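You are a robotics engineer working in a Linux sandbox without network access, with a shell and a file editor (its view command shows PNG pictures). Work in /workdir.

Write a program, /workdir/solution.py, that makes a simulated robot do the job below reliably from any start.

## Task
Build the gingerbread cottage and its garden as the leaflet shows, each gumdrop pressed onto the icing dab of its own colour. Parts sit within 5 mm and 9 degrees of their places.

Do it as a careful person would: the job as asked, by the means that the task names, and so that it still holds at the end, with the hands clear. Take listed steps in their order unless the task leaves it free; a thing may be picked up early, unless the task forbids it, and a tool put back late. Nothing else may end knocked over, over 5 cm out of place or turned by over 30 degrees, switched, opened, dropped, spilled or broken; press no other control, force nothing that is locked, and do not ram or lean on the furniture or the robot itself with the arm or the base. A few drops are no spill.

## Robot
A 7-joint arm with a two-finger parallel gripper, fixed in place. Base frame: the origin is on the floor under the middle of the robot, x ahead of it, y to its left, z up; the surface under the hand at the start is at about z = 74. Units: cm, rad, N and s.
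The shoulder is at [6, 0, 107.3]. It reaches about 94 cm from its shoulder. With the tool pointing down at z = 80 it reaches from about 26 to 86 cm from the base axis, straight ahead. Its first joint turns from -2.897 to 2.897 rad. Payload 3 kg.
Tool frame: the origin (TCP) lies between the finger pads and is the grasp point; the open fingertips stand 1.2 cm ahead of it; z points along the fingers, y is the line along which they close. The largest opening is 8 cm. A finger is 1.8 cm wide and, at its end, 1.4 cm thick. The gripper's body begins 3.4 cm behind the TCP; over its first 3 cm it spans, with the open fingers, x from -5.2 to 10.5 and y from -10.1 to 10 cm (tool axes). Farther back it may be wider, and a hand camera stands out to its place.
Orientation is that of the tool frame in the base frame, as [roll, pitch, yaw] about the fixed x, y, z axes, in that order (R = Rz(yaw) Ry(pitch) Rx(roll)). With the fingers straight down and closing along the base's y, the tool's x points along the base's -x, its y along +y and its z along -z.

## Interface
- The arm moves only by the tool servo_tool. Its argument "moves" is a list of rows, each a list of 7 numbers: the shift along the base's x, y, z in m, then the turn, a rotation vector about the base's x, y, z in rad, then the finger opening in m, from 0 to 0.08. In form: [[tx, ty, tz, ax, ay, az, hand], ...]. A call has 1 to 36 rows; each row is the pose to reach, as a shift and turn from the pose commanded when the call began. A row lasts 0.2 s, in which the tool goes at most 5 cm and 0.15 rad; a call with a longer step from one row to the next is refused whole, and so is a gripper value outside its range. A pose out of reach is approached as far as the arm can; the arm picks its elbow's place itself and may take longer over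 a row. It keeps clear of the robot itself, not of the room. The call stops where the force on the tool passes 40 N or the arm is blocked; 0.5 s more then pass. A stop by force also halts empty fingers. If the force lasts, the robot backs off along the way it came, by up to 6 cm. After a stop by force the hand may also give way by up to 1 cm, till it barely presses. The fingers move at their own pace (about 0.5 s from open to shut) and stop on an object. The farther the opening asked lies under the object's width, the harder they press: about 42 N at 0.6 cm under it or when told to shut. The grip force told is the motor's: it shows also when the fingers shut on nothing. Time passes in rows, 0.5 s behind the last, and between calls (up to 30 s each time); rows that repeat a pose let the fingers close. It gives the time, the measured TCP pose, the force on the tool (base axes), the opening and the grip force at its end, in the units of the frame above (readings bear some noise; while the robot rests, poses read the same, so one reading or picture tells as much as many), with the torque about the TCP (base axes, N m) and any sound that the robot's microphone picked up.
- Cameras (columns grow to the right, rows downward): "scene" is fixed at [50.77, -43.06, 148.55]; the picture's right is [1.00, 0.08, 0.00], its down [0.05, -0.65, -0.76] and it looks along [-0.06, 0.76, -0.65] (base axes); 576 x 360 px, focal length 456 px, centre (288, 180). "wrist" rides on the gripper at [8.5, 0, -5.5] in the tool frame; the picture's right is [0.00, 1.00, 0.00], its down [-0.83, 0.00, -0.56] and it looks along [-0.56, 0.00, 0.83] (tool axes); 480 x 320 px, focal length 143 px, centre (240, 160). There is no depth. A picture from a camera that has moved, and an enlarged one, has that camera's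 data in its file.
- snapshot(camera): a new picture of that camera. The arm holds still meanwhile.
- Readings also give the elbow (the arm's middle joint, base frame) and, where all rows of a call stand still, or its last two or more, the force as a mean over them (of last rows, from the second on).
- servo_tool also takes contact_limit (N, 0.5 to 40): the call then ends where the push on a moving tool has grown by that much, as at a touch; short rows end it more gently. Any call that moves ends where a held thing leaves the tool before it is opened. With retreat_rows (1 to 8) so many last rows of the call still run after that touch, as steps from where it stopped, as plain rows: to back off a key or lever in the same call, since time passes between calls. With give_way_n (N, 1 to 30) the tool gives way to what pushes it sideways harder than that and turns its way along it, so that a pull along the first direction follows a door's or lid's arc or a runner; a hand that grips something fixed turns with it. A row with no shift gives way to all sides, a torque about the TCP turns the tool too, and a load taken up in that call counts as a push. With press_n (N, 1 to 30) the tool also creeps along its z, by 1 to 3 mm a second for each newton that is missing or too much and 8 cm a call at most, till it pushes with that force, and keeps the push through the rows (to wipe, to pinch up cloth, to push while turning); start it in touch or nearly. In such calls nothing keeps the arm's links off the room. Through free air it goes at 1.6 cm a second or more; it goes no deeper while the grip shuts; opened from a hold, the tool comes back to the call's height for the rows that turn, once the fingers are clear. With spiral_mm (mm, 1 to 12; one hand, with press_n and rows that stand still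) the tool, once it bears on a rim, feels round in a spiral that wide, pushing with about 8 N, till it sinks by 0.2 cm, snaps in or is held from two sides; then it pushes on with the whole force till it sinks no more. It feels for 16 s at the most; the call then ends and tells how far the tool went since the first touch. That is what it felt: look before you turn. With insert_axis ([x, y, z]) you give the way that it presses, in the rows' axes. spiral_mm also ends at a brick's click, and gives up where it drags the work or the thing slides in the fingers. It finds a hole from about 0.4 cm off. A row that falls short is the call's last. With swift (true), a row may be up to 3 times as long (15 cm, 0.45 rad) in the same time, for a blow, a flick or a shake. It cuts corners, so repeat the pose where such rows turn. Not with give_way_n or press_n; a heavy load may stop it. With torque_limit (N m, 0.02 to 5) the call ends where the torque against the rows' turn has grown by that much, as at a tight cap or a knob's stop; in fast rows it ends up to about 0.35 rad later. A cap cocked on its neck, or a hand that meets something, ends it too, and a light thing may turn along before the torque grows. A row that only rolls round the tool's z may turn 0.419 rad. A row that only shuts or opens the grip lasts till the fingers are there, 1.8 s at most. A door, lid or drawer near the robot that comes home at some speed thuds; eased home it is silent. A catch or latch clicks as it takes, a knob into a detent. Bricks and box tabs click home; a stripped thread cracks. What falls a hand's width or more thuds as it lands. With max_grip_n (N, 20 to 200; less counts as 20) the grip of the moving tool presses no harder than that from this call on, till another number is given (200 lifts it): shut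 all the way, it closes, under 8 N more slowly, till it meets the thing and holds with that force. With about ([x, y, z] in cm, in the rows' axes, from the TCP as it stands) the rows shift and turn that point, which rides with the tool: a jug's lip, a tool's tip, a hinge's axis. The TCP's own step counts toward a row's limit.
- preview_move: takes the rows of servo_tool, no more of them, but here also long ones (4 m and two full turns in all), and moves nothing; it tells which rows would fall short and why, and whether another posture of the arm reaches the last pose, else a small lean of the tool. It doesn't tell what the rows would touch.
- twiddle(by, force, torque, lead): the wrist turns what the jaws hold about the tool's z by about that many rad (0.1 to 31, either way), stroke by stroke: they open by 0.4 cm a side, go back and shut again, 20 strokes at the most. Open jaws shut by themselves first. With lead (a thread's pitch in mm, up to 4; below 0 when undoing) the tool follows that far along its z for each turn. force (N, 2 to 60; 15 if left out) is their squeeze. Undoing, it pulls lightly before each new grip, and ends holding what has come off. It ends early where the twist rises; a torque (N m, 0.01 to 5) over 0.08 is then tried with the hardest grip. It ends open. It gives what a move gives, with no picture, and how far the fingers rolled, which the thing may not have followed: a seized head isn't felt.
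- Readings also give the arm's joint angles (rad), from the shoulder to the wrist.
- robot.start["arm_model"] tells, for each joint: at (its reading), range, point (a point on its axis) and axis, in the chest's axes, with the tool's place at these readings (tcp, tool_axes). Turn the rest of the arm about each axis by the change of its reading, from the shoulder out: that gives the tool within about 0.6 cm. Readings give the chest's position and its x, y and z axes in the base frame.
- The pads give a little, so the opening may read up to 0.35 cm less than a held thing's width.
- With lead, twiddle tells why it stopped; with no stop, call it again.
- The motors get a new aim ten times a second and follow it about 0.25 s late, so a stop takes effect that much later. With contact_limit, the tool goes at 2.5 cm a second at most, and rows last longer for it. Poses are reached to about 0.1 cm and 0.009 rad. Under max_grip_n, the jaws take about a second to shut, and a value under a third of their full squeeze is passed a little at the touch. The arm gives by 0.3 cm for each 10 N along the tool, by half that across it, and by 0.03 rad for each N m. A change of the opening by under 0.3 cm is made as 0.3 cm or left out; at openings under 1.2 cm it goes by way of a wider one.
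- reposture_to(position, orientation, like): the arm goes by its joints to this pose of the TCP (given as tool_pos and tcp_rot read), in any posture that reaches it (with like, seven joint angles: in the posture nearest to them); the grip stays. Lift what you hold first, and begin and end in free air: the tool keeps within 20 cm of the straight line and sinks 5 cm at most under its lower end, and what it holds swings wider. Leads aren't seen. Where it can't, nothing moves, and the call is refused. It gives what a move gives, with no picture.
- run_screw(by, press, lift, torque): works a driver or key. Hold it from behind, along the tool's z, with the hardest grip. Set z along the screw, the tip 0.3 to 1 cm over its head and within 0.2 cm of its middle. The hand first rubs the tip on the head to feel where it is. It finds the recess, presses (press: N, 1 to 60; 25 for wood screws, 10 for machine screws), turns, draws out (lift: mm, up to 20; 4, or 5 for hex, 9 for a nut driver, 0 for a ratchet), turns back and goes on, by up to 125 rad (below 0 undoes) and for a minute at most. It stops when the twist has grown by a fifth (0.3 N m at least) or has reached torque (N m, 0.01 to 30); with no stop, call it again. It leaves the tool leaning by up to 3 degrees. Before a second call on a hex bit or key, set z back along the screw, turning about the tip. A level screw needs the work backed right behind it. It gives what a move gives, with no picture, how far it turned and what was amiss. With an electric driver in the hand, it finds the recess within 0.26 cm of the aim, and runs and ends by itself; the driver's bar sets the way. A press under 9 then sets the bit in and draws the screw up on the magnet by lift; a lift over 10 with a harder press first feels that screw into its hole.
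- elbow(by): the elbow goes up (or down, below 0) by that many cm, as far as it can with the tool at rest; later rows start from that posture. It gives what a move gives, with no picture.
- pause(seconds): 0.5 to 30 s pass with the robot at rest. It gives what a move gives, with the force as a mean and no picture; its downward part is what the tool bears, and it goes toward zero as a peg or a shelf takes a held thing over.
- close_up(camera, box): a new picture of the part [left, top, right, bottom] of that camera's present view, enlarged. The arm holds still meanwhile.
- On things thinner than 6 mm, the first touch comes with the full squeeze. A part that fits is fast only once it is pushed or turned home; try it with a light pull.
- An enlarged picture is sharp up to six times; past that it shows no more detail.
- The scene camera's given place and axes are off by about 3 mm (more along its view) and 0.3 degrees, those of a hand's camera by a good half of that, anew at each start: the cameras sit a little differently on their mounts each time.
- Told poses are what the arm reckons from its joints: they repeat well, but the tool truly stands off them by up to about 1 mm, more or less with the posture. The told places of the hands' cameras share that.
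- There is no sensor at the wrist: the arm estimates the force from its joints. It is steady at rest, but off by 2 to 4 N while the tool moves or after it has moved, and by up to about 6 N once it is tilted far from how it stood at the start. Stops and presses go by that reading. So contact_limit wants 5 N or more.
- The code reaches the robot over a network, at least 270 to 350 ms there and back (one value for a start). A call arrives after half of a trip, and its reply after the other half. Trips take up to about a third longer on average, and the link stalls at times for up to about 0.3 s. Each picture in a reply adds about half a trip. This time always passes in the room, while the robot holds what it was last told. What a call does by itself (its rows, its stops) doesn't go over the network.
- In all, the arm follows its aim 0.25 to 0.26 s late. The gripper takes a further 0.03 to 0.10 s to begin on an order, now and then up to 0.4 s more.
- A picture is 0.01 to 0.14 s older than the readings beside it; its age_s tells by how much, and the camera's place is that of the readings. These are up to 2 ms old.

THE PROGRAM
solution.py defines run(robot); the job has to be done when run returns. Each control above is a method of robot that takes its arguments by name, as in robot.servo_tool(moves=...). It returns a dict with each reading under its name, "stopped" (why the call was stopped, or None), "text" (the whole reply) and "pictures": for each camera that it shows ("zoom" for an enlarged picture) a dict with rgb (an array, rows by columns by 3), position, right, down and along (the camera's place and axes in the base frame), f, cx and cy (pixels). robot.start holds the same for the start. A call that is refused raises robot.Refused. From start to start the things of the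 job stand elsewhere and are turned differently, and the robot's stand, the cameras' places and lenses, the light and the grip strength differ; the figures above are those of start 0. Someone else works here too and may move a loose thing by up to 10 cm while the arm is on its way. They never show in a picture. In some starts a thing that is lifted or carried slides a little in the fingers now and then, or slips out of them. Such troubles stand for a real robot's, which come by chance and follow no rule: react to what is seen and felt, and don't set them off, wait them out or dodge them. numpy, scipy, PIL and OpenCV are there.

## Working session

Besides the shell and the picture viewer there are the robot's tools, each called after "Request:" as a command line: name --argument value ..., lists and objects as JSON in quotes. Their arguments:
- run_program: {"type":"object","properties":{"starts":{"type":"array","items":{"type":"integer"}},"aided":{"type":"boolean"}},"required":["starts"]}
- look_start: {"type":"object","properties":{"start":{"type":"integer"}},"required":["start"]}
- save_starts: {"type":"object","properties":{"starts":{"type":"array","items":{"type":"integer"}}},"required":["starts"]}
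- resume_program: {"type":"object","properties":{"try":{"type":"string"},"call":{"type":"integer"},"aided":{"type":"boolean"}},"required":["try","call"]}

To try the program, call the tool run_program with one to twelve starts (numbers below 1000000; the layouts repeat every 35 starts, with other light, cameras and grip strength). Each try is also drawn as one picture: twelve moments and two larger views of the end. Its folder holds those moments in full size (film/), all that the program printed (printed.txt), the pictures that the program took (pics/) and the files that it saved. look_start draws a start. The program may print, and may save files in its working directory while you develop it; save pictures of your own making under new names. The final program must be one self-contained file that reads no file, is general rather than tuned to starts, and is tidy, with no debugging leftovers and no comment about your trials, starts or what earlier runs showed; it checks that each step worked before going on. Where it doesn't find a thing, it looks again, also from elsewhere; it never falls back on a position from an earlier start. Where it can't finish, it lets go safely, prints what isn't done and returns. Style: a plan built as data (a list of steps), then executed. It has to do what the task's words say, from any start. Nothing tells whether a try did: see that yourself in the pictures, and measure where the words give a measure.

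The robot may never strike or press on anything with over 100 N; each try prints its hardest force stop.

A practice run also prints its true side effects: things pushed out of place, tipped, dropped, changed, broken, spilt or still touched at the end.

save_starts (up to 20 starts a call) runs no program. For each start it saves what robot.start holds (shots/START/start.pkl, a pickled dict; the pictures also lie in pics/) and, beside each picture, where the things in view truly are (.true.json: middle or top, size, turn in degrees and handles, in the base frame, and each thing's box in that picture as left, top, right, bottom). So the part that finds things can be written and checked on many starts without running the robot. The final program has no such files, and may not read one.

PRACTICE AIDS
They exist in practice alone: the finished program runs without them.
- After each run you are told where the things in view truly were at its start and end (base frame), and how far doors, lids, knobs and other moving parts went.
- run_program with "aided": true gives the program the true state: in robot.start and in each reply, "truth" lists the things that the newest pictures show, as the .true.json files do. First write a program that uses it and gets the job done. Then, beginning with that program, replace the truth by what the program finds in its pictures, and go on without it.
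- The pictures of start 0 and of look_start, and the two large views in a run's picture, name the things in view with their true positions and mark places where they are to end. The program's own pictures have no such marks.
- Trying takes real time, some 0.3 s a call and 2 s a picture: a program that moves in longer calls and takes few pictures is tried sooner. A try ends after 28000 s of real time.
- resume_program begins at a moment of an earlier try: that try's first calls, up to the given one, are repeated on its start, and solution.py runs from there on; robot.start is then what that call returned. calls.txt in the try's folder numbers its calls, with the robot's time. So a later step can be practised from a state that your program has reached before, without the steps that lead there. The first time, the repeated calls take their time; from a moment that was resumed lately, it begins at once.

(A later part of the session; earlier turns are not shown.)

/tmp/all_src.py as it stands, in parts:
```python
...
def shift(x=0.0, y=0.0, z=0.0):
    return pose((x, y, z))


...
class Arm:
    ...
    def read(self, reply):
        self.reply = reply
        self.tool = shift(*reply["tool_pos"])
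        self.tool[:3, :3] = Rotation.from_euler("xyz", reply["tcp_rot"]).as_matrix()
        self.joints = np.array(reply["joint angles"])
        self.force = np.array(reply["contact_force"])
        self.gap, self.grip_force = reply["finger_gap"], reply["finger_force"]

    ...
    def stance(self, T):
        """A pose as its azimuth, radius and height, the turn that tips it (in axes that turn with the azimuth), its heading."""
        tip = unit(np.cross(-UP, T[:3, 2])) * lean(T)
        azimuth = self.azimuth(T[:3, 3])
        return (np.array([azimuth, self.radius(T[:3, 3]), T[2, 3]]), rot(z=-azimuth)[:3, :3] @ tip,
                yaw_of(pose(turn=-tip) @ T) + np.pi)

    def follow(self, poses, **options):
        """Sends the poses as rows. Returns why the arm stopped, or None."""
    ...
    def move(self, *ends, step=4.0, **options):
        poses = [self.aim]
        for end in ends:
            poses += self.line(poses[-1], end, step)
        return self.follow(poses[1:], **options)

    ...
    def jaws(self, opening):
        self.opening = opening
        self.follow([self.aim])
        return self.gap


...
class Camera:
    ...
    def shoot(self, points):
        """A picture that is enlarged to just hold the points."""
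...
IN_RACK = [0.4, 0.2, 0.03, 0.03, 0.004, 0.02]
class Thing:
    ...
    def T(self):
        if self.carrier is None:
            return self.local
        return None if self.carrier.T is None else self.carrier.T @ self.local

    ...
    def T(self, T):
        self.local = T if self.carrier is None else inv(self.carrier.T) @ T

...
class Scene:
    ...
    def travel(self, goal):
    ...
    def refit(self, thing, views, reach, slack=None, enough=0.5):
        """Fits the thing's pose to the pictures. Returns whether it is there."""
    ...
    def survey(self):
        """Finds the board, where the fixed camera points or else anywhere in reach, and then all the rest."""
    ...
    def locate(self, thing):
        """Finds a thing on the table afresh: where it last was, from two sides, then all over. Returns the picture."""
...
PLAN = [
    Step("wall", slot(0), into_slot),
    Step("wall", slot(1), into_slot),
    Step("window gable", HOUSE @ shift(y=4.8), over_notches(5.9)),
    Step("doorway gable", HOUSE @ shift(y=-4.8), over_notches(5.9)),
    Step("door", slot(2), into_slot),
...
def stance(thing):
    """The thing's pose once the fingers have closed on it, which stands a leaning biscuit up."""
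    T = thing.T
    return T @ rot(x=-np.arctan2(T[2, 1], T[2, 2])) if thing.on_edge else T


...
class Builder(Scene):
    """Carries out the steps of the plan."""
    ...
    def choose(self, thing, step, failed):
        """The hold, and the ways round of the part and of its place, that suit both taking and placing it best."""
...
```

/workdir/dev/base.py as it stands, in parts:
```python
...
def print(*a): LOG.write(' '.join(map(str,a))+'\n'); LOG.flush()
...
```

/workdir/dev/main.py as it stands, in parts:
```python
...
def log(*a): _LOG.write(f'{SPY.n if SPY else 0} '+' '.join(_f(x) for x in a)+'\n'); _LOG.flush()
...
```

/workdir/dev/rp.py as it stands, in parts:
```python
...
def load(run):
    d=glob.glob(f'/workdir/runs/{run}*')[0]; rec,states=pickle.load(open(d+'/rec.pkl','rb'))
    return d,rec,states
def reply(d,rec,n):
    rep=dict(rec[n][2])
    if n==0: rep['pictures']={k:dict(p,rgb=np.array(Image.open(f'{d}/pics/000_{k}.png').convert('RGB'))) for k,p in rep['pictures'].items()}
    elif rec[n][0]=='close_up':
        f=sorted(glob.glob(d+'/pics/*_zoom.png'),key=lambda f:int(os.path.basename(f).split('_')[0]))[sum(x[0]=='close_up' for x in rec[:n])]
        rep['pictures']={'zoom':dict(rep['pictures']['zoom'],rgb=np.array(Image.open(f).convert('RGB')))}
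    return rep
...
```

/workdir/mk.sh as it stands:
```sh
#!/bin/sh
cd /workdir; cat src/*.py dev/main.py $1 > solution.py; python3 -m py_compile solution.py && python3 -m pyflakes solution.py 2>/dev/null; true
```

View /workdir/pics/m.png

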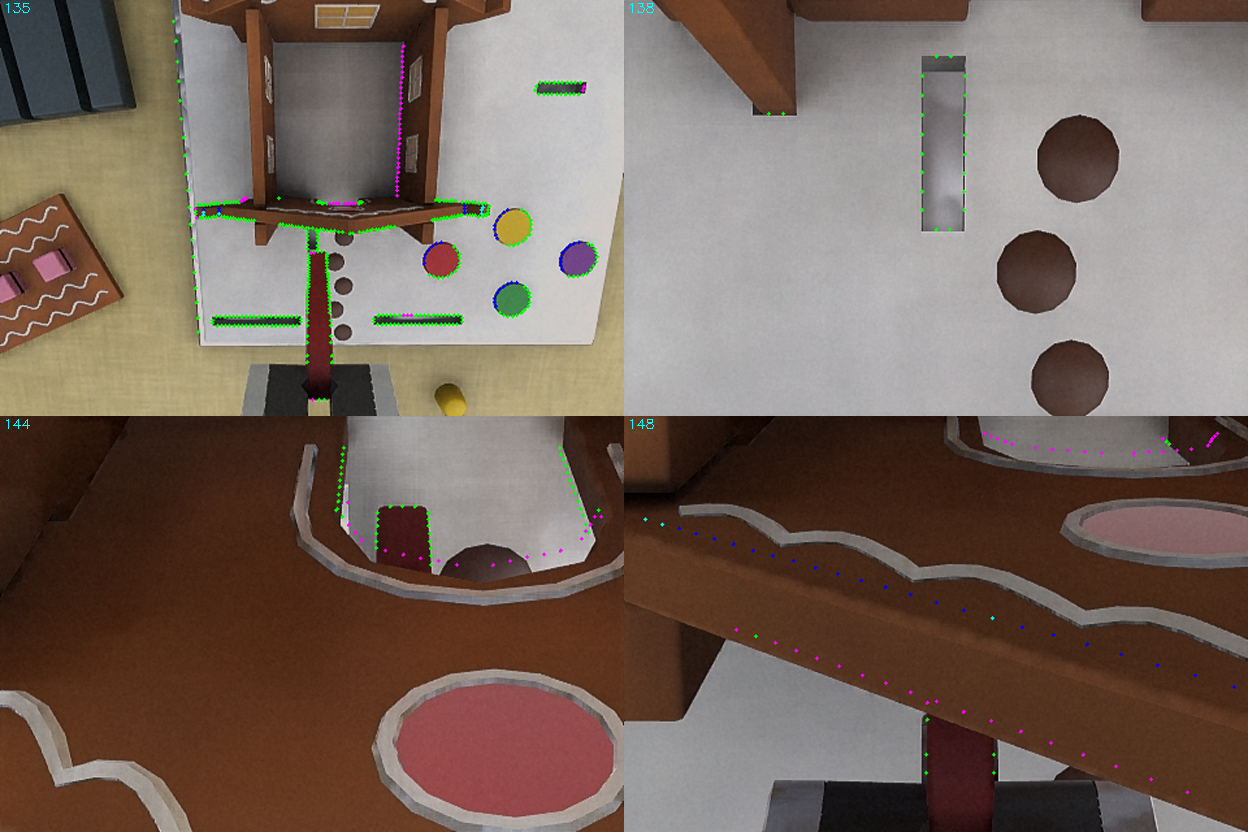

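```bash
cd /workdir/dev && python3 - <<'E'
from rp import *
for d in sorted(glob.glob('/workdir/runs/050*')):
    rec,st=pickle.load(open(d+'/rec.pkl','rb')); o=d[-3:]+': '; o2=''
    for l in open(d+'/log.txt'):
        w=l.split()
        if len(w)>2 and w[1]=='===': name=w[3][:3]
        if len(w)>2 and w[1]=='gripped':
            r=rec[int(w[0])][2]; q=r['joint angles']
            if float(w[2])<.8: o+=f'{name} {w[2]}/{w[3]} '
            if abs(q[4])>.9 or q[5]<.35: o2+=f' take {name} {q[2]:.1f},{q[4]:.1f},{q[5]:.2f}'
        if len(w)>2 and w[1]=='stage':
            q=rec[int(w[0])][2]['joint angles']
            if abs(q[4])>.9 or q[5]<.35: o2+=f' put {name} {q[2]:.1f},{q[4]:.1f},{q[5]:.2f}'
    print(o); print('     ',o2)
E
cat x_grip.py
```

```text
133: wal 0.59/8.6 wal 0.59/8.7 wal 0.59/9.0 win 0.59/8.4 doo 0.59/8.6 doo 0.55/6.9 for 0.59/8.3 poi 0.59/8.6 fen 0.59/8.4 
       take wal 0.2,-0.4,0.10 take wal 0.1,-0.3,0.08 take wal 0.2,-0.4,0.11 take doo -0.3,1.0,0.91 put roo -0.1,0.5,0.22 put for 0.2,0.3,0.11
134: wal 0.6/6.3 wal 0.6/7.7 win 0.6/6.9 doo 0.6/6.9 doo 0.56/6.3 for 0.6/6.7 poi 0.6/6.9 fen 0.6/6.5 fen 0.6/6.7 
       take wal -0.1,-0.4,-0.12 take wal -0.1,-0.0,-0.11 put doo 0.1,-1.1,0.06 take fen -0.1,0.4,0.26 take red 0.2,-2.4,0.09 put red -0.2,-0.7,-0.15 put yel -0.0,0.4,0.21 put gre -0.1,0.2,0.28
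136: wal 0.59/8.6 wal 0.59/9.1 win 0.59/9.0 doo 0.59/9.4 doo 0.56/7.3 for 0.59/8.7 poi 0.59/8.5 fen 0.59/8.0 fen 0.59/8.9 
       take wal -0.3,-0.3,-0.01 take wal -0.3,-0.2,0.02 put roo -0.3,0.5,0.21 take waf 0.1,-0.1,0.33 put for 0.0,-0.3,0.07 take fen 0.3,-0.2,0.13 put fen -0.0,-0.8,0.12 take yel 0.0,-0.6,-0.01 take pur -0.3,0.5,0.34
140: wal 0.59/8.3 wal 0.59/8.4 win 0.59/7.6 doo 0.59/8.4 doo 0.59/7.2 
       take wal -0.4,-0.9,-0.22 take wal -0.2,-0.1,-0.20 put doo -0.3,-1.1,-0.16
159: wal 0.59/5.9 wal 0.59/5.6 win 0.59/6.5 doo 0.59/6.1 doo 0.57/5.3 for 0.59/5.9 poi 0.59/6.5 fen 0.59/5.9 fen 0.57/19.4 
       take wal -0.4,-0.2,-0.21 take wal -0.3,0.1,-0.17 take doo -0.1,-0.3,0.05 take waf -0.0,0.1,0.08 take fen -0.0,-0.2,0.26 take fen -0.4,-0.8,-0.10
160: wal 0.61/5.4 wal 0.61/5.7 win 0.61/5.5 doo 0.61/5.5 doo 0.57/4.1 for 0.61/5.5 poi 0.61/5.4 fen 0.59/5.6 fen 0.59/5.3 
       take wal -0.2,-1.4,0.33 put wal 0.0,1.1,0.64 take wal -0.8,-0.2,0.08 put wal -0.2,1.1,0.73 take doo 0.0,1.8,0.24 put doo 0.1,0.9,0.69 put roo -0.2,-0.4,0.07 take waf -0.1,0.6,0.07 take fen -0.1,0.4,0.29 put fen -0.7,1.4,0.18 take fen -2.7,-0.7,0.09 put fen -2.0,-1.0,1.11 take red -2.5,-1.1,0.77 take yel -2.7,-1.1,0.21 put yel -2.0,-1.1,0.93 put gre -2.4,-0.9,0.60 take pur -2.0,-1.2,1.26 put pur -2.4,-0.9,0.69
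162: wal 0.61/4.5 wal 0.61/4.4 win 0.61/4.8 doo 0.61/4.8 doo 0.58/4.4 for 0.61/4.8 poi 0.58/4.5 fen 0.61/4.7 
       take wal -0.5,0.1,-0.09 take doo 0.4,0.8,-0.07 put roo -0.3,1.4,0.07 take fen 0.1,0.5,0.07 put fen 0.6,1.9,-0.10
167: wal 0.59/4.1 wal 0.6/4.9 win 0.6/4.2 doo 0.6/4.8 doo 0.57/3.7 for 0.59/4.8 poi 0.59/4.8 fen 0.6/4.6 fen 0.59/4.0 
       take wal -0.3,-0.9,0.24 put roo -0.0,0.2,0.04 take fen -0.0,-0.6,-0.04 put fen 0.1,-0.9,0.08 take yel 0.1,-0.0,-0.14 put yel 0.3,-0.9,0.36 put gre 1.0,-1.1,0.67 take pur 0.0,-0.1,-0.01 put pur 0.1,-0.2,0.24

SEQ=[(1.5,1.0,.46)]*30+[(1.5,1.2,.46)]*8+[(1.5,.46)]*8+[(1.8,.46)]*8
VARS=sorted(set(SEQ),key=SEQ.index)
PARTS=(('doorway gable',8.7),('window gable',8.7))
def _run(robot):
    b=Builder(robot); arm=b.arm; tr=robot.start['truth']
    for name,z in PARTS:
        t=[t for t in tr if name in t['name']][0]
        T=shift(*t['centre'][:2],74.8)@rot(z=np.radians(t['yaw']))
        opts=[T@shift(0,0,z)@hand_down(h,tl)@shift(z=-.3) for tl in (0.15,-.15,.3,-.3) for h in (0,np.pi)]
        opts=[o for o in opts if b.within_reach(o)]
        if not opts: continue
        tool=opts[0]
        arm.move(shift(z=max(0,100-arm.aim[2,3]))@arm.aim); up=shift(z=100-tool[2,3])@tool
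        arm.follow(arm.arc(arm.aim,up,arm.solve(up),0)); arm.move(shift(z=3)@tool); arm.heard=''
        out={v:[] for v in VARS}; broke=None
        for n,v in enumerate(SEQ):
            tool=opts[0]@shift(y=(0,.12,-.12,.06,-.06)[n%5])
            arm.jaws(0.); arm.jaws(v[0]); arm.move(shift(z=1)@tool,tool,tool,step=1.)
            [arm.jaws(g) for g in v[1:]]; out[v].append(arm.grip_force); log('grip',name,v,arm.gap,arm.grip_force)
            if 'crash' in arm.heard: broke=(n,v,arm.gap,arm.grip_force)
            arm.jaws(1.5); arm.move(shift(z=3)@tool,step=1.5)
            if broke: break
        print(name,'BROKE' if broke else 'ok',broke,' '.join(f'{np.mean(f):.1f}' for f in out.values() if f))
```

```bash
cd /workdir/dev && python3 - <<'E'
from rp import *
for d in sorted(glob.glob('/workdir/runs/050*')):
    rec,st=pickle.load(open(d+'/rec.pkl','rb')); o=d[-3:]+': '; o2=''
    for l in open(d+'/log.txt'):
        w=l.split()
        if len(w)>2 and w[1]=='===': name=w[3][:3]
        if len(w)>2 and w[1]=='gripped' and float(w[2])<.8:
            n=int(w[0]); r=[rec[k][2] for k in (n-2,n-1,n)]
            o+=f'{name} {r[0]["finger_gap"]}>{r[1]["finger_gap"]}({r[1]["clock"]-r[0]["clock"]:.1f})>{w[3]}({r[2]["clock"]-r[1]["clock"]:.1f}) '
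    print(o)
d,rec,st=load('050_start159'); print(rec[298][2]['text'][:900]); print(rec[297][2]['text'][:500])
E
```

```text
133: wal 1.52>1.0(1.3)>8.6(1.3) wal 1.52>1.0(1.0)>8.7(1.3) wal 1.52>1.0(1.3)>9.0(1.5) win 1.52>1.0(1.2)>8.4(1.3) doo 1.52>1.0(1.1)>8.6(1.1) doo 1.29>1.0(1.7)>6.9(1.0) for 1.52>1.0(1.1)>8.3(1.3) poi 1.52>1.0(1.3)>8.6(1.3) fen 1.52>1.0(1.3)>8.4(1.1) 
134: wal 1.52>1.0(1.0)>6.3(1.2) wal 1.52>1.0(1.2)>7.7(1.3) win 1.52>1.0(1.3)>6.9(1.2) doo 1.52>1.0(1.0)>6.9(1.1) doo 1.28>1.0(1.6)>6.3(1.2) for 1.52>1.0(1.0)>6.7(1.2) poi 1.52>1.0(1.2)>6.9(1.1) fen 1.52>1.0(1.3)>6.5(1.0) fen 1.52>1.0(1.3)>6.7(1.0) 
136: wal 1.49>0.99(1.2)>8.6(1.2) wal 1.49>0.99(1.0)>9.1(1.0) win 1.49>0.99(1.0)>9.0(1.0) doo 1.49>0.99(1.2)>9.4(1.2) doo 1.3>0.99(1.5)>7.3(1.0) for 1.49>0.99(1.2)>8.7(1.0) poi 1.49>0.99(1.2)>8.5(1.2) fen 1.49>0.99(1.0)>8.0(1.0) fen 1.49>0.99(1.2)>8.9(1.0) 
140: wal 1.48>1.01(1.2)>8.3(1.2) wal 1.48>1.01(1.2)>8.4(1.0) win 1.48>1.01(1.2)>7.6(1.2) doo 1.48>1.01(1.0)>8.4(1.0) doo 1.29>1.01(1.5)>7.2(1.2) 
159: wal 1.5>0.99(1.3)>5.9(1.2) wal 1.5>0.99(1.3)>5.6(1.2) win 1.5>0.99(1.3)>6.5(1.3) doo 1.5>0.99(1.3)>6.1(1.1) doo 1.3>0.99(1.1)>5.3(1.1) for 1.5>0.99(1.3)>5.9(1.1) poi 1.5>0.99(1.3)>6.5(1.1) fen 1.5>0.99(1.1)>5.9(1.2) fen 1.5>0.99(1.2)>19.4(2.0) 
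160: wal 1.49>1.01(1.2)>5.4(1.3) wal 1.49>1.01(1.1)>5.7(1.5) win 1.49>1.01(1.3)>5.5(1.4) doo 1.49>1.01(1.4)>5.5(1.3) doo 1.3>1.01(1.6)>4.1(1.3) for 1.49>1.01(1.3)>5.5(1.1) poi 1.49>1.01(1.3)>5.4(1.2) fen 1.49>1.01(1.2)>5.6(1.1) fen 1.49>1.01(1.1)>5.3(1.2) 
162: wal 1.51>0.99(1.3)>4.5(1.0) wal 1.51>0.99(1.2)>4.4(1.1) win 1.51>0.99(1.1)>4.8(1.3) doo 1.51>0.99(1.3)>4.8(1.6) doo 1.3>0.99(1.1)>4.4(1.2) for 1.51>0.99(1.3)>4.8(1.2) poi 1.51>0.99(1.2)>4.5(1.1) fen 1.51>0.99(1.0)>4.7(1.2) 
167: wal 1.5>1.0(1.3)>4.1(1.2) wal 1.5>1.0(1.3)>4.9(1.4) win 1.5>1.0(1.2)>4.2(1.1) doo 1.5>1.0(1.3)>4.8(1.2) doo 1.3>1.0(1.6)>3.7(1.2) for 1.5>1.0(1.1)>4.8(1.2) poi 1.5>1.0(1.1)>4.8(1.2) fen 1.5>1.0(1.3)>4.6(1.1) fen 1.5>1.0(1.3)>4.0(1.2) 
clock: 654.9
tool_pos: [64.2, 39.67, 78.28]
tcp_rot: [3.136, -0.602, 0.304]
contact_force: [-1.8, 0.1, -2.9]
mean force: [-1.79, 0.03, -2.87]
ft_torque: [0.07, -0.43, 0.01]
finger_gap: 0.57
finger_force: 19.4
joint angles: [0.873, 0.86, -0.394, 1.824, -0.789, -0.105, -1.943]
elbow: [27.0, 20.08, 122.09]
joints allow a turn about the tool's z of: [5.76, -2.094]
chest position: [-0.0, -0.03, 107.3]
chest axes: [[1.0, 0.0, 0.0], [0.0, 1.0, 0.0], [0.0, 0.0, 1.0]]
heard: crash
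clock: 652.9
tool_pos: [64.19, 39.67, 78.28]
tcp_rot: [3.138, -0.6, 0.304]
contact_force: [-1.9, -0.1, -3.2]
mean force: [-1.48, -0.35, -2.37]
ft_torque: [0.1, -0.47, 0.02]
finger_gap: 0.99
finger_force: 0.0
joint angles: [0.873, 0.86, -0.393, 1.824, -0.789, -0.105, -1.943]
elbow: [27.0, 20.08, 122.09]
joints allow a turn about the tool's z of: [5.76, -2.094]
chest position: [-0.0, -0.03, 107.3]
chest axes: [[1.0, 0.0, 0.0], [0.0, 1.0, 0.0], [0.0, 0.0, 1.0]]
```

```bash
cd /workdir/dev && python3 v1.py 050_start159 290 294 301 318
```

```text
(no output)
```

View /workdir/pics/m.png

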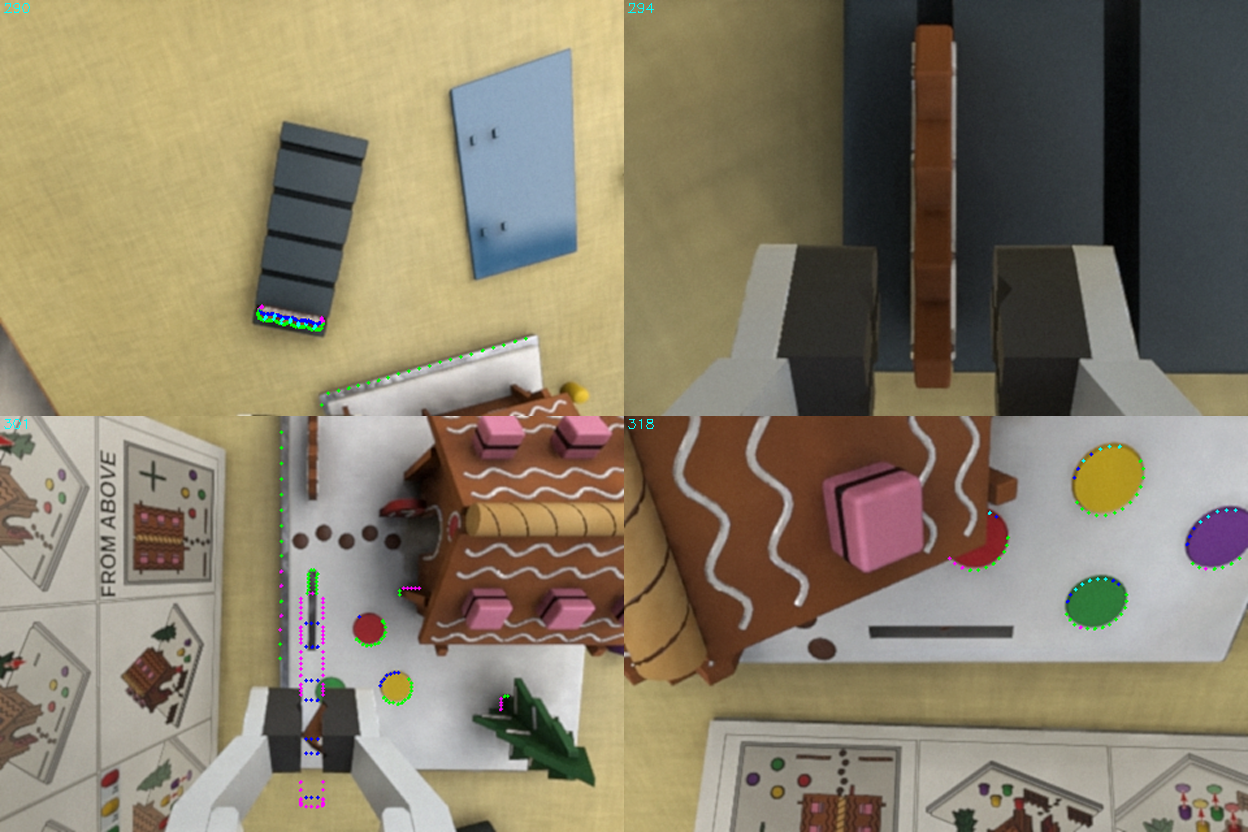

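```bash
cd /workdir/dev && ls -t x_*.py; grep -l max_grip x_*.py *.py; ls /workdir/runs | cut -c1-3 | uniq | tr '\n' ' '; for r in 043 044 046 047 048 049; do for d in /workdir/runs/$r*; do echo "$(basename $d): $(head -c 600 $d/printed.txt)"; done; done
```

```text
x_grip.py
x_air.py
x_rack.py
x_push.py
x_miss.py
x_bend2.py
x_bend.py
x_press.py
r1.py
003 004 005 006 007 008 009 010 011 012 013 014 015 016 017 018 019 020 021 022 023 024 025 026 027 028 029 030 031 032 033 034 035 036 037 038 039 040 041 042 043 044 045 046 047 048 049 050 043_start115: forked tree: 0.08:0.12 F0.2 | 0.16:0.12 F0.3 | 0.24:0.24 F0.7 | 0.32:0.24 F0.7 | 0.40:0.37 F0.8 | 0.48:0.47 F0.7 | 0.56:0.53 F0.7 |  end [-0.09  0.09 -0.51] the forked tree isn't where it should be
fence: 0.08:-0.01 F0.1 | 0.16:0.05 F-1.5 | 0.24:0.05 F-1.5 | 0.32:0.11 F-3.4 | 0.40:0.22 F-3.2 | 0.48:0.28 F-3.8 | 0.56:0.27 F-3.8 |  end [ 0.13  0.09 -0.05]  ok [ 0.16 -0.04 -0.03]
door: 0.08:0.03 F-0.7 | 0.16:0.13 F-1.7 | 0.24:0.23 F-1.1 | 0.32:0.23 F-0.8 | 0.40:0.36 F-1.0 | 0.48:0.46 F-0.3 | 0.56:0.59 F-0.0 |  end [ 0.18 -0.06 -0.22] the door isn't where it should be
wall: 0.08:0.08 F-0.6 | 0.16:
043_start121: forked tree: 0.08:0.09 F1.2 | 0.16:0.17 F2.6 | 0.24:0.20 F2.3 | 0.32:0.29 F2.0 | 0.40:0.41 F2.1 | 0.48:0.50 F1.3 | 0.56:0.56 F1.1 |  end [-0.05  0.11 -0.26] the forked tree isn't where it should be
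fence: 0.08:0.11 F-1.2 | 0.16:0.17 F-1.6 | 0.24:0.29 F-0.8 | 0.32:0.32 F-1.4 | 0.40:0.43 F-2.7 | 0.48:0.42 F-2.6 | 0.56:0.54 F-2.1 |  end [ 0.07  0.06 -0.04] the fence doesn't sit in its place
door: 0.08:0.08 F0.0 | 0.16:0.20 F-2.0 | 0.24:0.28 F-1.5 | 0.32:0.36 F0.8 | 0.40:0.36 F1.1 | 0.48:0.50 F0.4 | 0.56:0.54 F-0.3 |  end [ 0.27 -0.04 -0.16] the door isn't where it should be
wall: 0.08:0.12 F0.4 |
043_start122: forked tree: 0.08:0.07 F-0.6 | 0.16:0.17 F-0.6 | 0.24:0.17 F-0.4 | 0.32:0.29 F-1.2 | 0.40:0.41 F-0.4 | 0.48:0.41 F-0.2 | 0.56:0.53 F-0.7 |  end [-0.16 -0.12 -0.36] the forked tree isn't where it should be
fence: 0.08:0.08 F-0.0 | 0.16:0.14 F0.4 | 0.24:0.19 F-0.9 | 0.32:0.27 F-0.9 | 0.40:0.30 F-1.0 | 0.48:0.42 F-1.9 | 0.56:0.50 F-2.1 |  end [-0.03  0.16 -0.03] the fence doesn't sit in its place
door: 0.08:0.08 F0.8 | 0.16:0.07 F0.7 | 0.24:0.21 F-0.0 | 0.32:0.29 F-0.3 | 0.40:0.40 F-0.3 | 0.48:0.40 F-0.2 | 0.56:0.50 F0.1 |  end [-0.08 -0.01 -0.23] the door isn't where it should be
wall: 0.08:-0.0
044_start63: None
7.47 18.6
None [-0.26 -0.08 -0.03] [-0.6 -0.2  0. ]
None [-0.53 -0.24 -0.02] [-1.3 -0.3  1.6]
None [-0.77 -0.36 -0.01] [-1.3 -1.2  0.8]
None [-1.06 -0.51 -0.03] [-0.5 -1.7  0.4]
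[-1.03 -0.51 -0.  ]
046_start123: 208.3 [28.63, 77.52, 83.8] [-3.141, -0.147, 0.586] 1.5
210.1 [28.63, 77.52, 83.82] [-3.141, -0.147, 0.586] [0.5, -0.4, -1.1] [0.01, -0.11, 0.16] 0.6 5.1 
047_start115: doorway gable BROKE (4, (1.8, 0.46), 0.62, 23.2) 8.3 9.5 8.7 9.0 23.2
window gable BROKE (0, (1.5, 0.46), 0.39, 0.0) 0.0
047_start119: doorway gable BROKE (0, (1.5, 0.46), 0.61, 37.8) 37.8
window gable BROKE (4, (1.8, 0.46), 0.4, 0.0) 7.8 7.3 8.0 8.5 0.0
047_start123: doorway gable ok None 5.1 5.4 5.3 5.2 5.2 5.1 5.0 5.3 5.3
window gable ok None 5.3 5.3 5.3 5.4 5.3 5.2 5.4 5.1 5.2
047_start127: doorway gable ok None 9.2 8.7 9.0 8.9 8.9 8.9 9.3 8.9 9.1
window gable ok None 8.8 9.0 9.2 9.0 9.2 9.0 8.8 8.9 9.2
048_start114: (1.5, 0.76) .80>.40 .80>.40 .80>.38* | (1.5, 0.8) .80>.40* .80>.40* .80*>.40 | (1.5, 0.84) .80*>.40 .80>.40 .80>.40* | (1.5, 0.88) .80>.40* .80>.40* .80>.53* | (1.5, 0.92) 1.01>.40 1.01>.40* 1.01>.40 | (1.5, 1.0) >1.01>.40 1.01>.40 1.01*>.40 | (0.8,) .80>.38* .80>.40* .80>.40 | (0.85,) .80>.40* .80>.40* .80>.38 | (0.9,) 1.01>.40 1.01>.40 1.01>.40 | (1.0,) 1.01>.40 1.01>.40 1.01>.40 | (1.1,) 1.09>.40 1.09>.40 1.09>.40 | (1.2,) 1.20>.40 1.20>.40 1.20>.40 | (1.3,) 1.30>.40 1.30>.40 1.30>.40 | (1.5,) 1.49>.40 1.49>.40 1.49>.40 | 
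048_start119: (1.5, 0.76) .79>.39* .79>.40* .79>.39 | (1.5, 0.8) .79>.40 .79>.51* .79>.40* | (1.5, 0.84) .79>.40 .79>.40 .79>.51* | (1.5, 0.88) .79>.39 .79>.40* .79>.40* | (1.5, 0.92) 1.00>.40 1.00>.40 1.00>.40 | (1.5, 1.0) >1.00>.40 1.00>.40 1.00>.40 | (0.8,) .79*>.40* .79*>.40 .79>.40* | (0.85,) .79*>.40* .79>.40* .79>.40* | (0.9,) 1.00>.40 1.00>.40 1.00>.40 | (1.0,) 1.00>.40 1.00>.40 1.00>.40 | (1.1,) 1.09>.40 1.09>.40 1.09>.40 | (1.2,) 1.20>.40 1.20>.40 1.20>.40 | (1.3,) 1.30>.40 1.30>.40 1.30>.40 | (1.5,) 1.50>.40 1.50>.40 1.50>.40 | 
048_start123: (1.5, 0.76) .79>.40 .79>.40* .79>.40* | (1.5, 0.8) .79>.51* .79>.51* .79>.40 | (1.5, 0.84) .79>.51* .79>.40 .79>.36* | (1.5, 0.88) .79>.51* .79>.40 .79>.40 | (1.5, 0.92) 1.00>.40 >1.00>.40 1.00>.40 | (1.5, 1.0) 1.00>.40 1.00>.40 1.00>.40 | (0.8,) .79>.38 .79*>.40* .79>.40* | (0.85,) .79>.40* .79>.40* .79>.40* | (0.9,) 1.00>.40 1.00>.40 1.00>.40 | (1.0,) 1.00>.40 1.00>.40 1.00>.40 | (1.1,) 1.09>.40 1.09>.40 1.09>.40 | (1.2,) 1.20>.40 1.20>.40 1.20>.40 | (1.3,) 1.30>.40* 1.30>.40 1.30>.40 | (1.5,) 1.50>.40 1.50>.40 1.50>.40 | 
049_start115: doorway gable BROKE (34, (1.5, 1.2, 0.46), 0.74, 38.1) 8.8 14.6
window gable BROKE (0, (1.5, 1.0, 0.46), 0.39, 0.0) 0.0
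049_start119: doorway gable BROKE (42, (1.5, 0.46), 0.61, 38.4) 7.7 7.8 14.0
window gable BROKE (3, (1.5, 1.0, 0.46), 0.45, 0.1) 6.0
```

```bash
cd /workdir/dev && cat > x_whip.py <<'E'

def closeA(arm):
    arm.jaws(1.0); arm.jaws(.46)
def closeB(arm):
    arm.jaws(1.0); arm.jaws(.56)
def closeC(arm):
    arm.opening=0.; arm.follow([arm.aim],max_grip_n=20)
def closeF(arm):
    arm.jaws(0.)
PAIR=(closeA,closeC)
STEPS=[s for s in np.arange(0,.5,.04) for _ in (0,1)]
def _run(robot):
    b=Builder(robot); arm=b.arm; b.survey()
    names=['forked tree','pointed tree','fence','fence','wall','wall']
    used=[]
    for k,name in enumerate(names):
        close=PAIR[k%2]
        thing=[t for t in b.things if t.name==name and t not in used][0]; used.append(thing)
        try:
            b.locate(thing.carrier); G,turn,goal=b.choose(thing,[s for s in PLAN if s.part==name][0],[]); thing.T=thing.T@turn
            arm.follow([arm.aim],max_grip_n=200); arm.jaws(0.); arm.jaws(1.5)
            b.travel(shift(z=3.5)@stance(thing)@G); view=b.camera.shoot(thing.cloud)
            if not b.refit(thing,[view],.7,IN_RACK,.6): print(name,'not seen'); continue
            tool0=stance(thing)@G; mouth=shift(*(thing.T@G-tool0)[:3,3])@tool0
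            arm.move(shift(z=3)@mouth,shift(z=2)@mouth,step=1.5)
            if arm.move(mouth,tool0,step=.6,contact_limit=8): print(name,'met'); arm.move(shift(z=4)@arm.aim); continue
        except Trouble as e: print(name,e); continue
        arm.heard=''; out=[]; y=0
        for n,s in enumerate(STEPS):
            y+=s*(-1)**n if n%2==0 else -s
            tool=tool0@shift(y=y); arm.move(tool@shift(y=0),tool,step=1.)
            f0=arm.force@tool[:3,1]; close(arm); out.append(f'{arm.grip_force:.0f}/{arm.force@tool[:3,1]-f0:.1f}')
            log('grip',name,s,arm.gap,arm.grip_force)
            if 'crash' in arm.heard: break
            if close is closeC: arm.opening=1.8; arm.follow([arm.aim],max_grip_n=200)
            arm.jaws(1.5)
        print(name,close.__name__,'BROKE' if 'crash' in arm.heard else 'ok',f'{s:.2f}',' '.join(out[:3]+out[-5:]))
        arm.jaws(2.4); arm.move(shift(z=6)@arm.aim,step=1.5)
E
cd .. && ./mk.sh dev/x_whip.py
```

```text
(no output)
```

Request:
run_program --starts '[159,115,119]' --aided true

```text
start 159: the program ran to its end; ended at 464 s after 304 calls; force stops 0; side effects: gb wall0 broken; gb fence0 broken; gb fence1 broken; gb tree1 broken; picture: runs/051_start159/film.png
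truly, at the start (base frame, cm): iced cake board middle [39.3, 48.5, 75.1], turned 136.0 degrees; gingerbread side wall middle [19.0, 66.4, 78.2], turned 63.0 degrees; doorway gable middle [12.2, 69.8, 79.7], turned 63.0 degrees; gingerbread roof panel middle [12.7, 45.1, 75.0], turned -141.0 degrees; gingerbread fence middle [65.1, 39.9, 76.9], turned 17.0 degrees; gingerbread side wall middle [22.3, 64.6, 78.2], turned 63.0 degrees; window gable middle [15.6, 68.1, 79.7], turned 63.0 degrees; gingerbread roof panel middle [-5.7, 71.0, 75.0], turned 92.0 degrees; gingerbread fence middle [66.2, 36.5, 76.9], turned 17.0 degrees; forked tree half middle [69.4, 26.2, 78.8], turned 17.0 degrees; pointed tree half middle [68.4, 29.6, 79.1], turned 17.0 degrees; red gingerbread door middle [67.3, 33.0, 77.3], turned 17.0 degrees; wafer roll middle [37.0, 22.4, 74.7], turned 144.0 degrees; red gumdrop middle [38.0, 13.8, 75.0], turned 7.0 degrees; yellow gumdrop middle [33.1, 33.1, 75.0], turned -24.0 degrees; green gumdrop middle [43.5, 13.2, 75.0], turned 123.0 degrees
truly, at the end (base frame, cm): iced cake board middle [39.3, 48.5, 75.1], turned 136.0 degrees; gingerbread side wall middle [18.8, 66.5, 78.2], turned 63.0 degrees; doorway gable middle [12.0, 69.9, 79.7], turned 63.0 degrees; gingerbread roof panel middle [12.7, 45.1, 75.0], turned -141.0 degrees; gingerbread fence middle [137.9, -1877.4, -5997.9], turned 17.0 degrees; gingerbread side wall middle [22.2, 64.7, 78.2], turned 63.0 degrees; window gable middle [15.0, 68.4, 79.7], turned 63.0 degrees; gingerbread roof panel middle [-5.7, 71.0, 75.0], turned 92.0 degrees; gingerbread fence middle [-145.0, -2160.2, -5997.9], turned 17.0 degrees; forked tree half middle [69.4, 26.2, 78.8], turned 17.0 degrees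; pointed tree half middle [-286.4, -2301.6, -5995.7], turned 19.0 degrees; red gingerbread door middle [67.4, 32.9, 77.4], turned 17.0 degrees; wafer roll middle [37.0, 22.4, 74.7], turned 144.0 degrees; red gumdrop middle [38.0, 13.8, 75.0], turned 7.0 degrees; yellow gumdrop middle [33.1, 33.1, 75.0], turned -24.0 degrees; green gumdrop middle [43.5, 13.2, 75.0], turned 123.0 degrees
forked tree closeA ok 0.48 6/-0.1 7/0.0 6/-0.1 6/0.0 6/-0.5 6/0.3 6/0.1 6/-0.2
pointed tree closeC BROKE 0.00 31/0.1 31/0.1
fence closeA BROKE 0.00 6/0.0 19/0.1 6/0.0 19/0.1
fence closeC BROKE 0.00 24/0.1 24/0.1
wall closeA ok 0.48 6/-0.0 7/0.0 6/-0.1 6/0.3 6/-1.3 6/0.2 6/-0.6 6/1.2
wall closeC BROKE 0.00 19/-0.5 19/-0.5

start 115: the program ran to its end; ended at 506 s after 351 calls; force stops 0; side effects: gb wall0 broken; gb fence0 broken; gb fence1 broken; picture: runs/051_start115/film.png
truly, at the start (base frame, cm): iced cake board middle [52.9, -3.9, 75.1], turned 15.0 degrees; gingerbread side wall middle [65.4, 21.4, 78.2], turned 11.0 degrees; doorway gable middle [63.9, 28.8, 79.7], turned 11.0 degrees; gingerbread roof panel middle [47.5, 44.9, 75.0], turned 154.0 degrees; gingerbread fence middle [62.9, -31.6, 76.9], turned 5.0 degrees; gingerbread side wall middle [66.1, 17.6, 78.2], turned 11.0 degrees; window gable middle [64.6, 25.1, 79.7], turned 11.0 degrees; gingerbread roof panel middle [44.7, 24.3, 75.0], turned -116.0 degrees; gingerbread fence middle [63.2, -35.2, 76.9], turned 5.0 degrees; forked tree half middle [64.0, -46.0, 78.8], turned 5.0 degrees; pointed tree half middle [63.7, -42.4, 79.1], turned 5.0 degrees; red gingerbread door middle [63.4, -38.8, 77.3], turned 5.0 degrees; wafer roll middle [39.2, -29.3, 74.7], turned -167.0 degrees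; red gumdrop middle [51.2, -26.9, 75.5], turned -154.0 degrees; yellow gumdrop middle [77.1, -31.2, 75.0], turned -33.0 degrees; green gumdrop middle [72.3, -24.5, 75.0], turned 178.0 degrees
truly, at the end (base frame, cm): iced cake board middle [52.9, -3.9, 75.1], turned 15.0 degrees; gingerbread side wall middle [-930.6, -1434.6, -5996.6], turned 11.0 degrees; doorway gable middle [63.9, 28.8, 79.7], turned 11.0 degrees; gingerbread roof panel middle [47.5, 44.9, 75.0], turned 154.0 degrees; gingerbread fence middle [-1230.6, -1434.5, -5997.9], turned 4.0 degrees; gingerbread side wall middle [66.0, 17.6, 78.2], turned 11.0 degrees; window gable middle [64.5, 25.6, 79.7], turned 11.0 degrees; gingerbread roof panel middle [44.7, 24.3, 75.0], turned -116.0 degrees; gingerbread fence middle [-1630.6, -1434.3, -5997.9], turned 4.0 degrees; forked tree half middle [64.0, -46.7, 78.8], turned 4.0 degrees; pointed tree half middle [63.8, -42.7, 79.1], turned 4.0 degrees; red gingerbread door middle [63.6, -39.1, 77.3], turned 4.0 degrees; wafer roll middle [39.2, -29.3, 74.7], turned -167.0 degrees; red gumdrop middle [51.2, -26.9, 75.5], turned -154.0 degrees; yellow gumdrop middle [77.1, -31.2, 75.0], turned -33.0 degrees; green gumdrop middle [72.3, -24.5, 75.0], turned 178.0 degrees
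forked tree closeA ok 0.48 8/-0.1 8/0.0 9/0.1 9/-0.8 9/-0.2 9/0.5 9/0.4 8/0.3
pointed tree not seen
fence closeA BROKE 0.24 8/-0.5 10/-0.0 10/-0.0 6/0.2 10/-0.3 10/-0.7 10/-1.3 38/0.1
fence closeC BROKE 0.00 24/-0.1 24/-0.1
wall closeA ok 0.48 9/0.2 9/-0.0 9/-0.1 9/0.4 9/-2.0 8/0.4 9/-1.5 9/0.9
wall closeC BROKE 0.00 3/0.2 3/0.2

start 119: the program ran to its end; ended at 456 s after 311 calls; force stops 0; side effects: gb wall0 broken; gb fence0 broken; gb fence1 broken; gb tree1 broken; picture: runs/051_start119/film.png
truly, at the start (base frame, cm): iced cake board middle [48.6, 56.1, 75.1], turned -44.0 degrees; gingerbread side wall middle [27.0, 74.1, 78.2], turned 43.0 degrees; doorway gable middle [21.9, 79.6, 79.7], turned 43.0 degrees; gingerbread roof panel middle [18.0, 60.6, 75.0], turned 55.0 degrees; gingerbread fence middle [64.7, 45.5, 76.9], turned 48.0 degrees; gingerbread side wall middle [29.6, 71.3, 78.2], turned 43.0 degrees; window gable middle [24.5, 76.9, 79.7], turned 43.0 degrees; gingerbread roof panel middle [3.1, 83.0, 75.0], turned -175.0 degrees; gingerbread fence middle [67.4, 43.1, 76.9], turned 48.0 degrees; forked tree half middle [75.4, 35.8, 78.8], turned 48.0 degrees; pointed tree half middle [72.7, 38.2, 79.1], turned 48.0 degrees; red gingerbread door middle [70.1, 40.7, 77.3], turned 48.0 degrees; wafer roll middle [52.3, 25.6, 74.7], turned -132.0 degrees; red gumdrop middle [26.7, 45.8, 75.0], turned 164.0 degrees; yellow gumdrop middle [59.2, 29.3, 75.5], turned -166.0 degrees; green gumdrop middle [61.3, 37.4, 75.5], turned -114.0 degrees
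truly, at the end (base frame, cm): iced cake board middle [48.6, 56.1, 75.1], turned -44.0 degrees; gingerbread side wall middle [27.2, 73.9, 78.3], turned 43.0 degrees; doorway gable middle [21.9, 79.6, 79.7], turned 43.0 degrees; gingerbread roof panel middle [18.0, 60.6, 75.0], turned 55.0 degrees; gingerbread fence middle [148.5, -1866.8, -5997.9], turned 48.0 degrees; gingerbread side wall middle [29.6, 71.4, 78.2], turned 43.0 degrees; window gable middle [24.1, 77.2, 79.7], turned 43.0 degrees; gingerbread roof panel middle [3.1, 83.0, 75.0], turned -175.0 degrees; gingerbread fence middle [-134.4, -2149.6, -5997.9], turned 49.0 degrees; forked tree half middle [75.4, 35.8, 78.8], turned 48.0 degrees; pointed tree half middle [-275.8, -2291.0, -5995.7], turned 49.0 degrees; red gingerbread door middle [69.9, 40.7, 77.3], turned 48.0 degrees; wafer roll middle [52.3, 25.6, 74.7], turned -132.0 degrees; yellow gumdrop middle [59.2, 29.3, 75.5], turned -166.0 degrees; green gumdrop middle [61.3, 37.4, 75.5], turned -114.0 degrees; purple gumdrop middle [43.1, 31.4, 75.0], turned 164.0 degrees
forked tree closeA ok 0.48 8/0.0 8/-0.1 8/0.1 8/0.1 8/0.1 8/-0.3 8/0.4 8/-0.1
pointed tree closeC BROKE 0.00 23/-0.1 23/-0.1
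fence closeA BROKE 0.04 8/-0.4 9/-0.1 21/-0.1 8/-0.4 9/-0.1 21/-0.1
fence closeC BROKE 0.00 19/0.0 19/0.0
wall closeA ok 0.48 8/-0.5 8/-0.1 8/-0.1 8/0.4 8/0.3 8/0.3 8/-0.2 8/-0.1
wall closeC BROKE 0.00 19/0.0 19/0.0
```

```bash
cd /workdir/dev && python3 - <<'E'
s=open('x_whip.py').read()
s=s.replace("PAIR=(closeA,closeC)","PAIR=(closeB,closeB)").replace("STEPS=[s for s in np.arange(0,.5,.04) for _ in (0,1)]","STEPS=[0,0,.04,.04,.08,.08]*6")
s=s.replace("names=['forked tree','pointed tree','fence','fence','wall','wall']","names=['fence','fence','door','wall']")
s=s.replace("f0=arm.force@tool[:3,1]; close(arm); out.append(f'{arm.grip_force:.0f}/{arm.force@tool[:3,1]-f0:.1f}')","t0=arm.reply['clock']; close(arm); out.append(f'{arm.gap:.2f}/{arm.grip_force:.1f}/{arm.reply[\"clock\"]-t0:.1f}')")
s=s.replace("for n,s in enumerate(STEPS):","for n,s in enumerate(STEPS if name=='fence' else STEPS[:6]):")
s=s.replace("f'{s:.2f}',' '.join(out[:3]+out[-5:])","n,' '.join(out[:6]+out[-3:])")
s=s.replace("b.survey()\n","b.survey()\n    for v in (.5,.52,.54,.56,.58,.6,.62):\n        arm.jaws(0.); arm.jaws(1.5); arm.jaws(1.0); t0=arm.reply['clock']; print(v,arm.jaws(v),round(arm.reply['clock']-t0,1),end=' | ')\n    print()\n")
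open('x_whip.py','w').write(s)
E
cd .. && ./mk.sh dev/x_whip.py
```

```text
(no output)
```

Request:
run_program --starts '[159,119]' --aided true

```text
start 159: the program ran to its end; ended at 259 s after 151 calls; force stops 0; side effects: gb fence0 broken; gb wall1 broken; gb fence1 broken; gb door broken; picture: runs/052_start159/film.png
truly, at the start (base frame, cm): iced cake board middle [39.3, 48.5, 75.1], turned 136.0 degrees; gingerbread side wall middle [19.0, 66.4, 78.2], turned 63.0 degrees; doorway gable middle [12.2, 69.8, 79.7], turned 63.0 degrees; gingerbread roof panel middle [12.7, 45.1, 75.0], turned -141.0 degrees; gingerbread fence middle [65.1, 39.9, 76.9], turned 17.0 degrees; gingerbread side wall middle [22.3, 64.6, 78.2], turned 63.0 degrees; window gable middle [15.6, 68.1, 79.7], turned 63.0 degrees; gingerbread roof panel middle [-5.7, 71.0, 75.0], turned 92.0 degrees; gingerbread fence middle [66.2, 36.5, 76.9], turned 17.0 degrees; forked tree half middle [69.4, 26.2, 78.8], turned 17.0 degrees; pointed tree half middle [68.4, 29.6, 79.1], turned 17.0 degrees; red gingerbread door middle [67.3, 33.0, 77.3], turned 17.0 degrees; wafer roll middle [37.0, 22.4, 74.7], turned 144.0 degrees; red gumdrop middle [38.0, 13.8, 75.0], turned 7.0 degrees; yellow gumdrop middle [33.1, 33.1, 75.0], turned -24.0 degrees; green gumdrop middle [43.5, 13.2, 75.0], turned 123.0 degrees
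truly, at the end (base frame, cm): iced cake board middle [39.3, 48.5, 75.1], turned 136.0 degrees; gingerbread side wall middle [18.9, 66.4, 78.2], turned 63.0 degrees; doorway gable middle [12.2, 69.8, 79.7], turned 63.0 degrees; gingerbread roof panel middle [12.7, 45.1, 75.0], turned -141.0 degrees; gingerbread fence middle [137.9, -1877.4, -5997.9], turned 17.0 degrees; gingerbread side wall middle [22.3, 64.7, 78.3], turned 63.0 degrees; window gable middle [15.6, 68.1, 79.7], turned 63.0 degrees; gingerbread roof panel middle [-5.7, 71.0, 75.0], turned 92.0 degrees; gingerbread fence middle [-145.0, -2160.2, -5997.9], turned 17.0 degrees; forked tree half middle [69.5, 26.0, 78.8], turned 17.0 degrees; pointed tree half middle [68.5, 29.1, 79.1], turned 17.0 degrees; red gingerbread door middle [-357.1, -2372.4, -5997.5], turned 18.0 degrees; wafer roll middle [37.0, 22.4, 74.7], turned 144.0 degrees; red gumdrop middle [38.0, 13.8, 75.0], turned 7.0 degrees; yellow gumdrop middle [33.1, 33.1, 75.0], turned -24.0 degrees; green gumdrop middle [43.5, 13.2, 75.0], turned 123.0 degrees
0.5 0.42 1.4 | 0.52 0.62 1.5 | 0.54 0.62 1.6 | 0.56 0.57 1.4 | 0.58 0.62 1.3 | 0.6 0.64 1.5 | 0.62 0.62 1.5 | 
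fence closeB BROKE 4 0.64/0.0/2.5 0.59/1.2/2.5 0.59/0.0/7.2 0.59/0.1/2.5 0.68/20.1/3.5 0.59/0.0/7.2 0.59/0.1/2.5 0.68/20.1/3.5
fence closeB BROKE 4 0.62/0.0/2.7 0.62/0.0/2.8 0.64/0.0/2.6 0.59/3.7/2.6 0.99/18.7/3.2 0.64/0.0/2.6 0.59/3.7/2.6 0.99/18.7/3.2
door closeB BROKE 4 0.59/0.2/7.1 0.59/3.3/2.8 0.59/1.7/2.6 0.59/1.1/2.7 0.66/19.4/2.9 0.59/1.7/2.6 0.59/1.1/2.7 0.66/19.4/2.9
wall closeB BROKE 0 0.57/29.7/2.6 0.57/29.7/2.6

start 119: the program ran to its end; ended at 477 s after 291 calls; force stops 0; side effects: gb fence0 broken; gb wall1 broken; picture: runs/052_start119/film.png
truly, at the start (base frame, cm): iced cake board middle [48.6, 56.1, 75.1], turned -44.0 degrees; gingerbread side wall middle [27.0, 74.1, 78.2], turned 43.0 degrees; doorway gable middle [21.9, 79.6, 79.7], turned 43.0 degrees; gingerbread roof panel middle [18.0, 60.6, 75.0], turned 55.0 degrees; gingerbread fence middle [64.7, 45.5, 76.9], turned 48.0 degrees; gingerbread side wall middle [29.6, 71.3, 78.2], turned 43.0 degrees; window gable middle [24.5, 76.9, 79.7], turned 43.0 degrees; gingerbread roof panel middle [3.1, 83.0, 75.0], turned -175.0 degrees; gingerbread fence middle [67.4, 43.1, 76.9], turned 48.0 degrees; forked tree half middle [75.4, 35.8, 78.8], turned 48.0 degrees; pointed tree half middle [72.7, 38.2, 79.1], turned 48.0 degrees; red gingerbread door middle [70.1, 40.7, 77.3], turned 48.0 degrees; wafer roll middle [52.3, 25.6, 74.7], turned -132.0 degrees; red gumdrop middle [26.7, 45.8, 75.0], turned 164.0 degrees; yellow gumdrop middle [59.2, 29.3, 75.5], turned -166.0 degrees; green gumdrop middle [61.3, 37.4, 75.5], turned -114.0 degrees
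truly, at the end (base frame, cm): iced cake board middle [48.6, 56.1, 75.1], turned -44.0 degrees; gingerbread side wall middle [27.0, 74.1, 78.2], turned 43.0 degrees; doorway gable middle [21.9, 79.7, 79.7], turned 43.0 degrees; gingerbread roof panel middle [18.0, 60.6, 75.0], turned 55.0 degrees; gingerbread fence middle [148.5, -1866.8, -5997.9], turned 48.0 degrees; gingerbread side wall middle [77.8, -1937.5, -5996.6], turned 43.0 degrees; window gable middle [24.4, 76.9, 79.7], turned 43.0 degrees; gingerbread roof panel middle [3.1, 83.0, 75.0], turned -175.0 degrees; gingerbread fence middle [67.4, 43.1, 76.9], turned 48.0 degrees; forked tree half middle [75.4, 35.8, 78.8], turned 48.0 degrees; pointed tree half middle [73.1, 37.9, 79.1], turned 48.0 degrees; red gingerbread door middle [70.1, 40.6, 77.3], turned 48.0 degrees; wafer roll middle [52.3, 25.6, 74.7], turned -132.0 degrees; red gumdrop middle [26.7, 45.8, 75.0], turned 164.0 degrees; yellow gumdrop middle [59.2, 29.3, 75.5], turned -166.0 degrees; green gumdrop middle [61.3, 37.4, 75.5], turned -114.0 degrees
0.5 0.58 1.4 | 0.52 0.6 1.4 | 0.54 0.6 1.7 | 0.56 0.46 1.2 | 0.58 0.58 1.5 | 0.6 0.6 1.4 | 0.62 0.6 1.6 | 
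fence closeB ok 35 0.60/0.1/4.0 0.60/0.1/2.8 0.61/0.1/2.4 0.58/4.4/2.6 0.60/1.1/2.6 0.60/0.1/2.4 0.61/0.1/2.6 0.61/0.1/2.4 0.60/2.0/2.4
fence closeB BROKE 4 0.60/0.0/2.7 0.60/0.1/2.6 0.61/0.0/6.8 0.61/0.1/3.1 0.68/19.5/3.4 0.61/0.0/6.8 0.61/0.1/3.1 0.68/19.5/3.4
door closeB ok 5 0.60/0.1/2.7 0.58/3.1/2.8 0.63/0.1/2.7 0.66/0.0/2.6 0.63/0.1/2.8 0.60/0.9/7.1 0.66/0.0/2.6 0.63/0.1/2.8 0.60/0.9/7.1
wall closeB BROKE 2 0.60/5.1/2.4 0.60/0.5/2.4 0.60/0.0/3.0 0.60/5.1/2.4 0.60/0.5/2.4 0.60/0.0/3.0
```

```bash
cd /workdir/dev && cat > x_air.py <<'E'

def _run(robot):
    def go(*ops,dz=0.):
        t0=go.t; r=robot.servo_tool(moves=[[0,0,dz*(k+1)/100,0,0,0,o/100] for k,o in enumerate(ops)]); go.t=r['clock']
        return f"{r['finger_gap']:.2f}"[1:]+('' if go.t-t0<1.15+.2*len(ops) else f'*{go.t-t0:.1f}')
    go.t=0
    for pre,asks in (((1.5,1.0),(.72,.7,.68,.65,.48,.44,.4,.35,.31)),((1.5,1.1),(.8,.7,.5,.4)),((1.5,),(.9,.72,.7,.68,.64,.6,.5)),((1.5,.8),(.5,.44,.4,.35,.31,.28,.2)),((1.5,.6),(.3,.28,.2,.1,0.))):
        for dz in (0,.05):
            o=f'{pre} dz{dz}: '
            for a in asks:
                o+=f'{a}:'
                for rep in range(2):
                    go(0.); [go(p) for p in pre]; o+=go(a,dz=dz*(-1)**rep)+' '
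                o+='| '
            print(o)
E
cd .. && ./mk.sh dev/x_air.py
```

```text
(no output)
```

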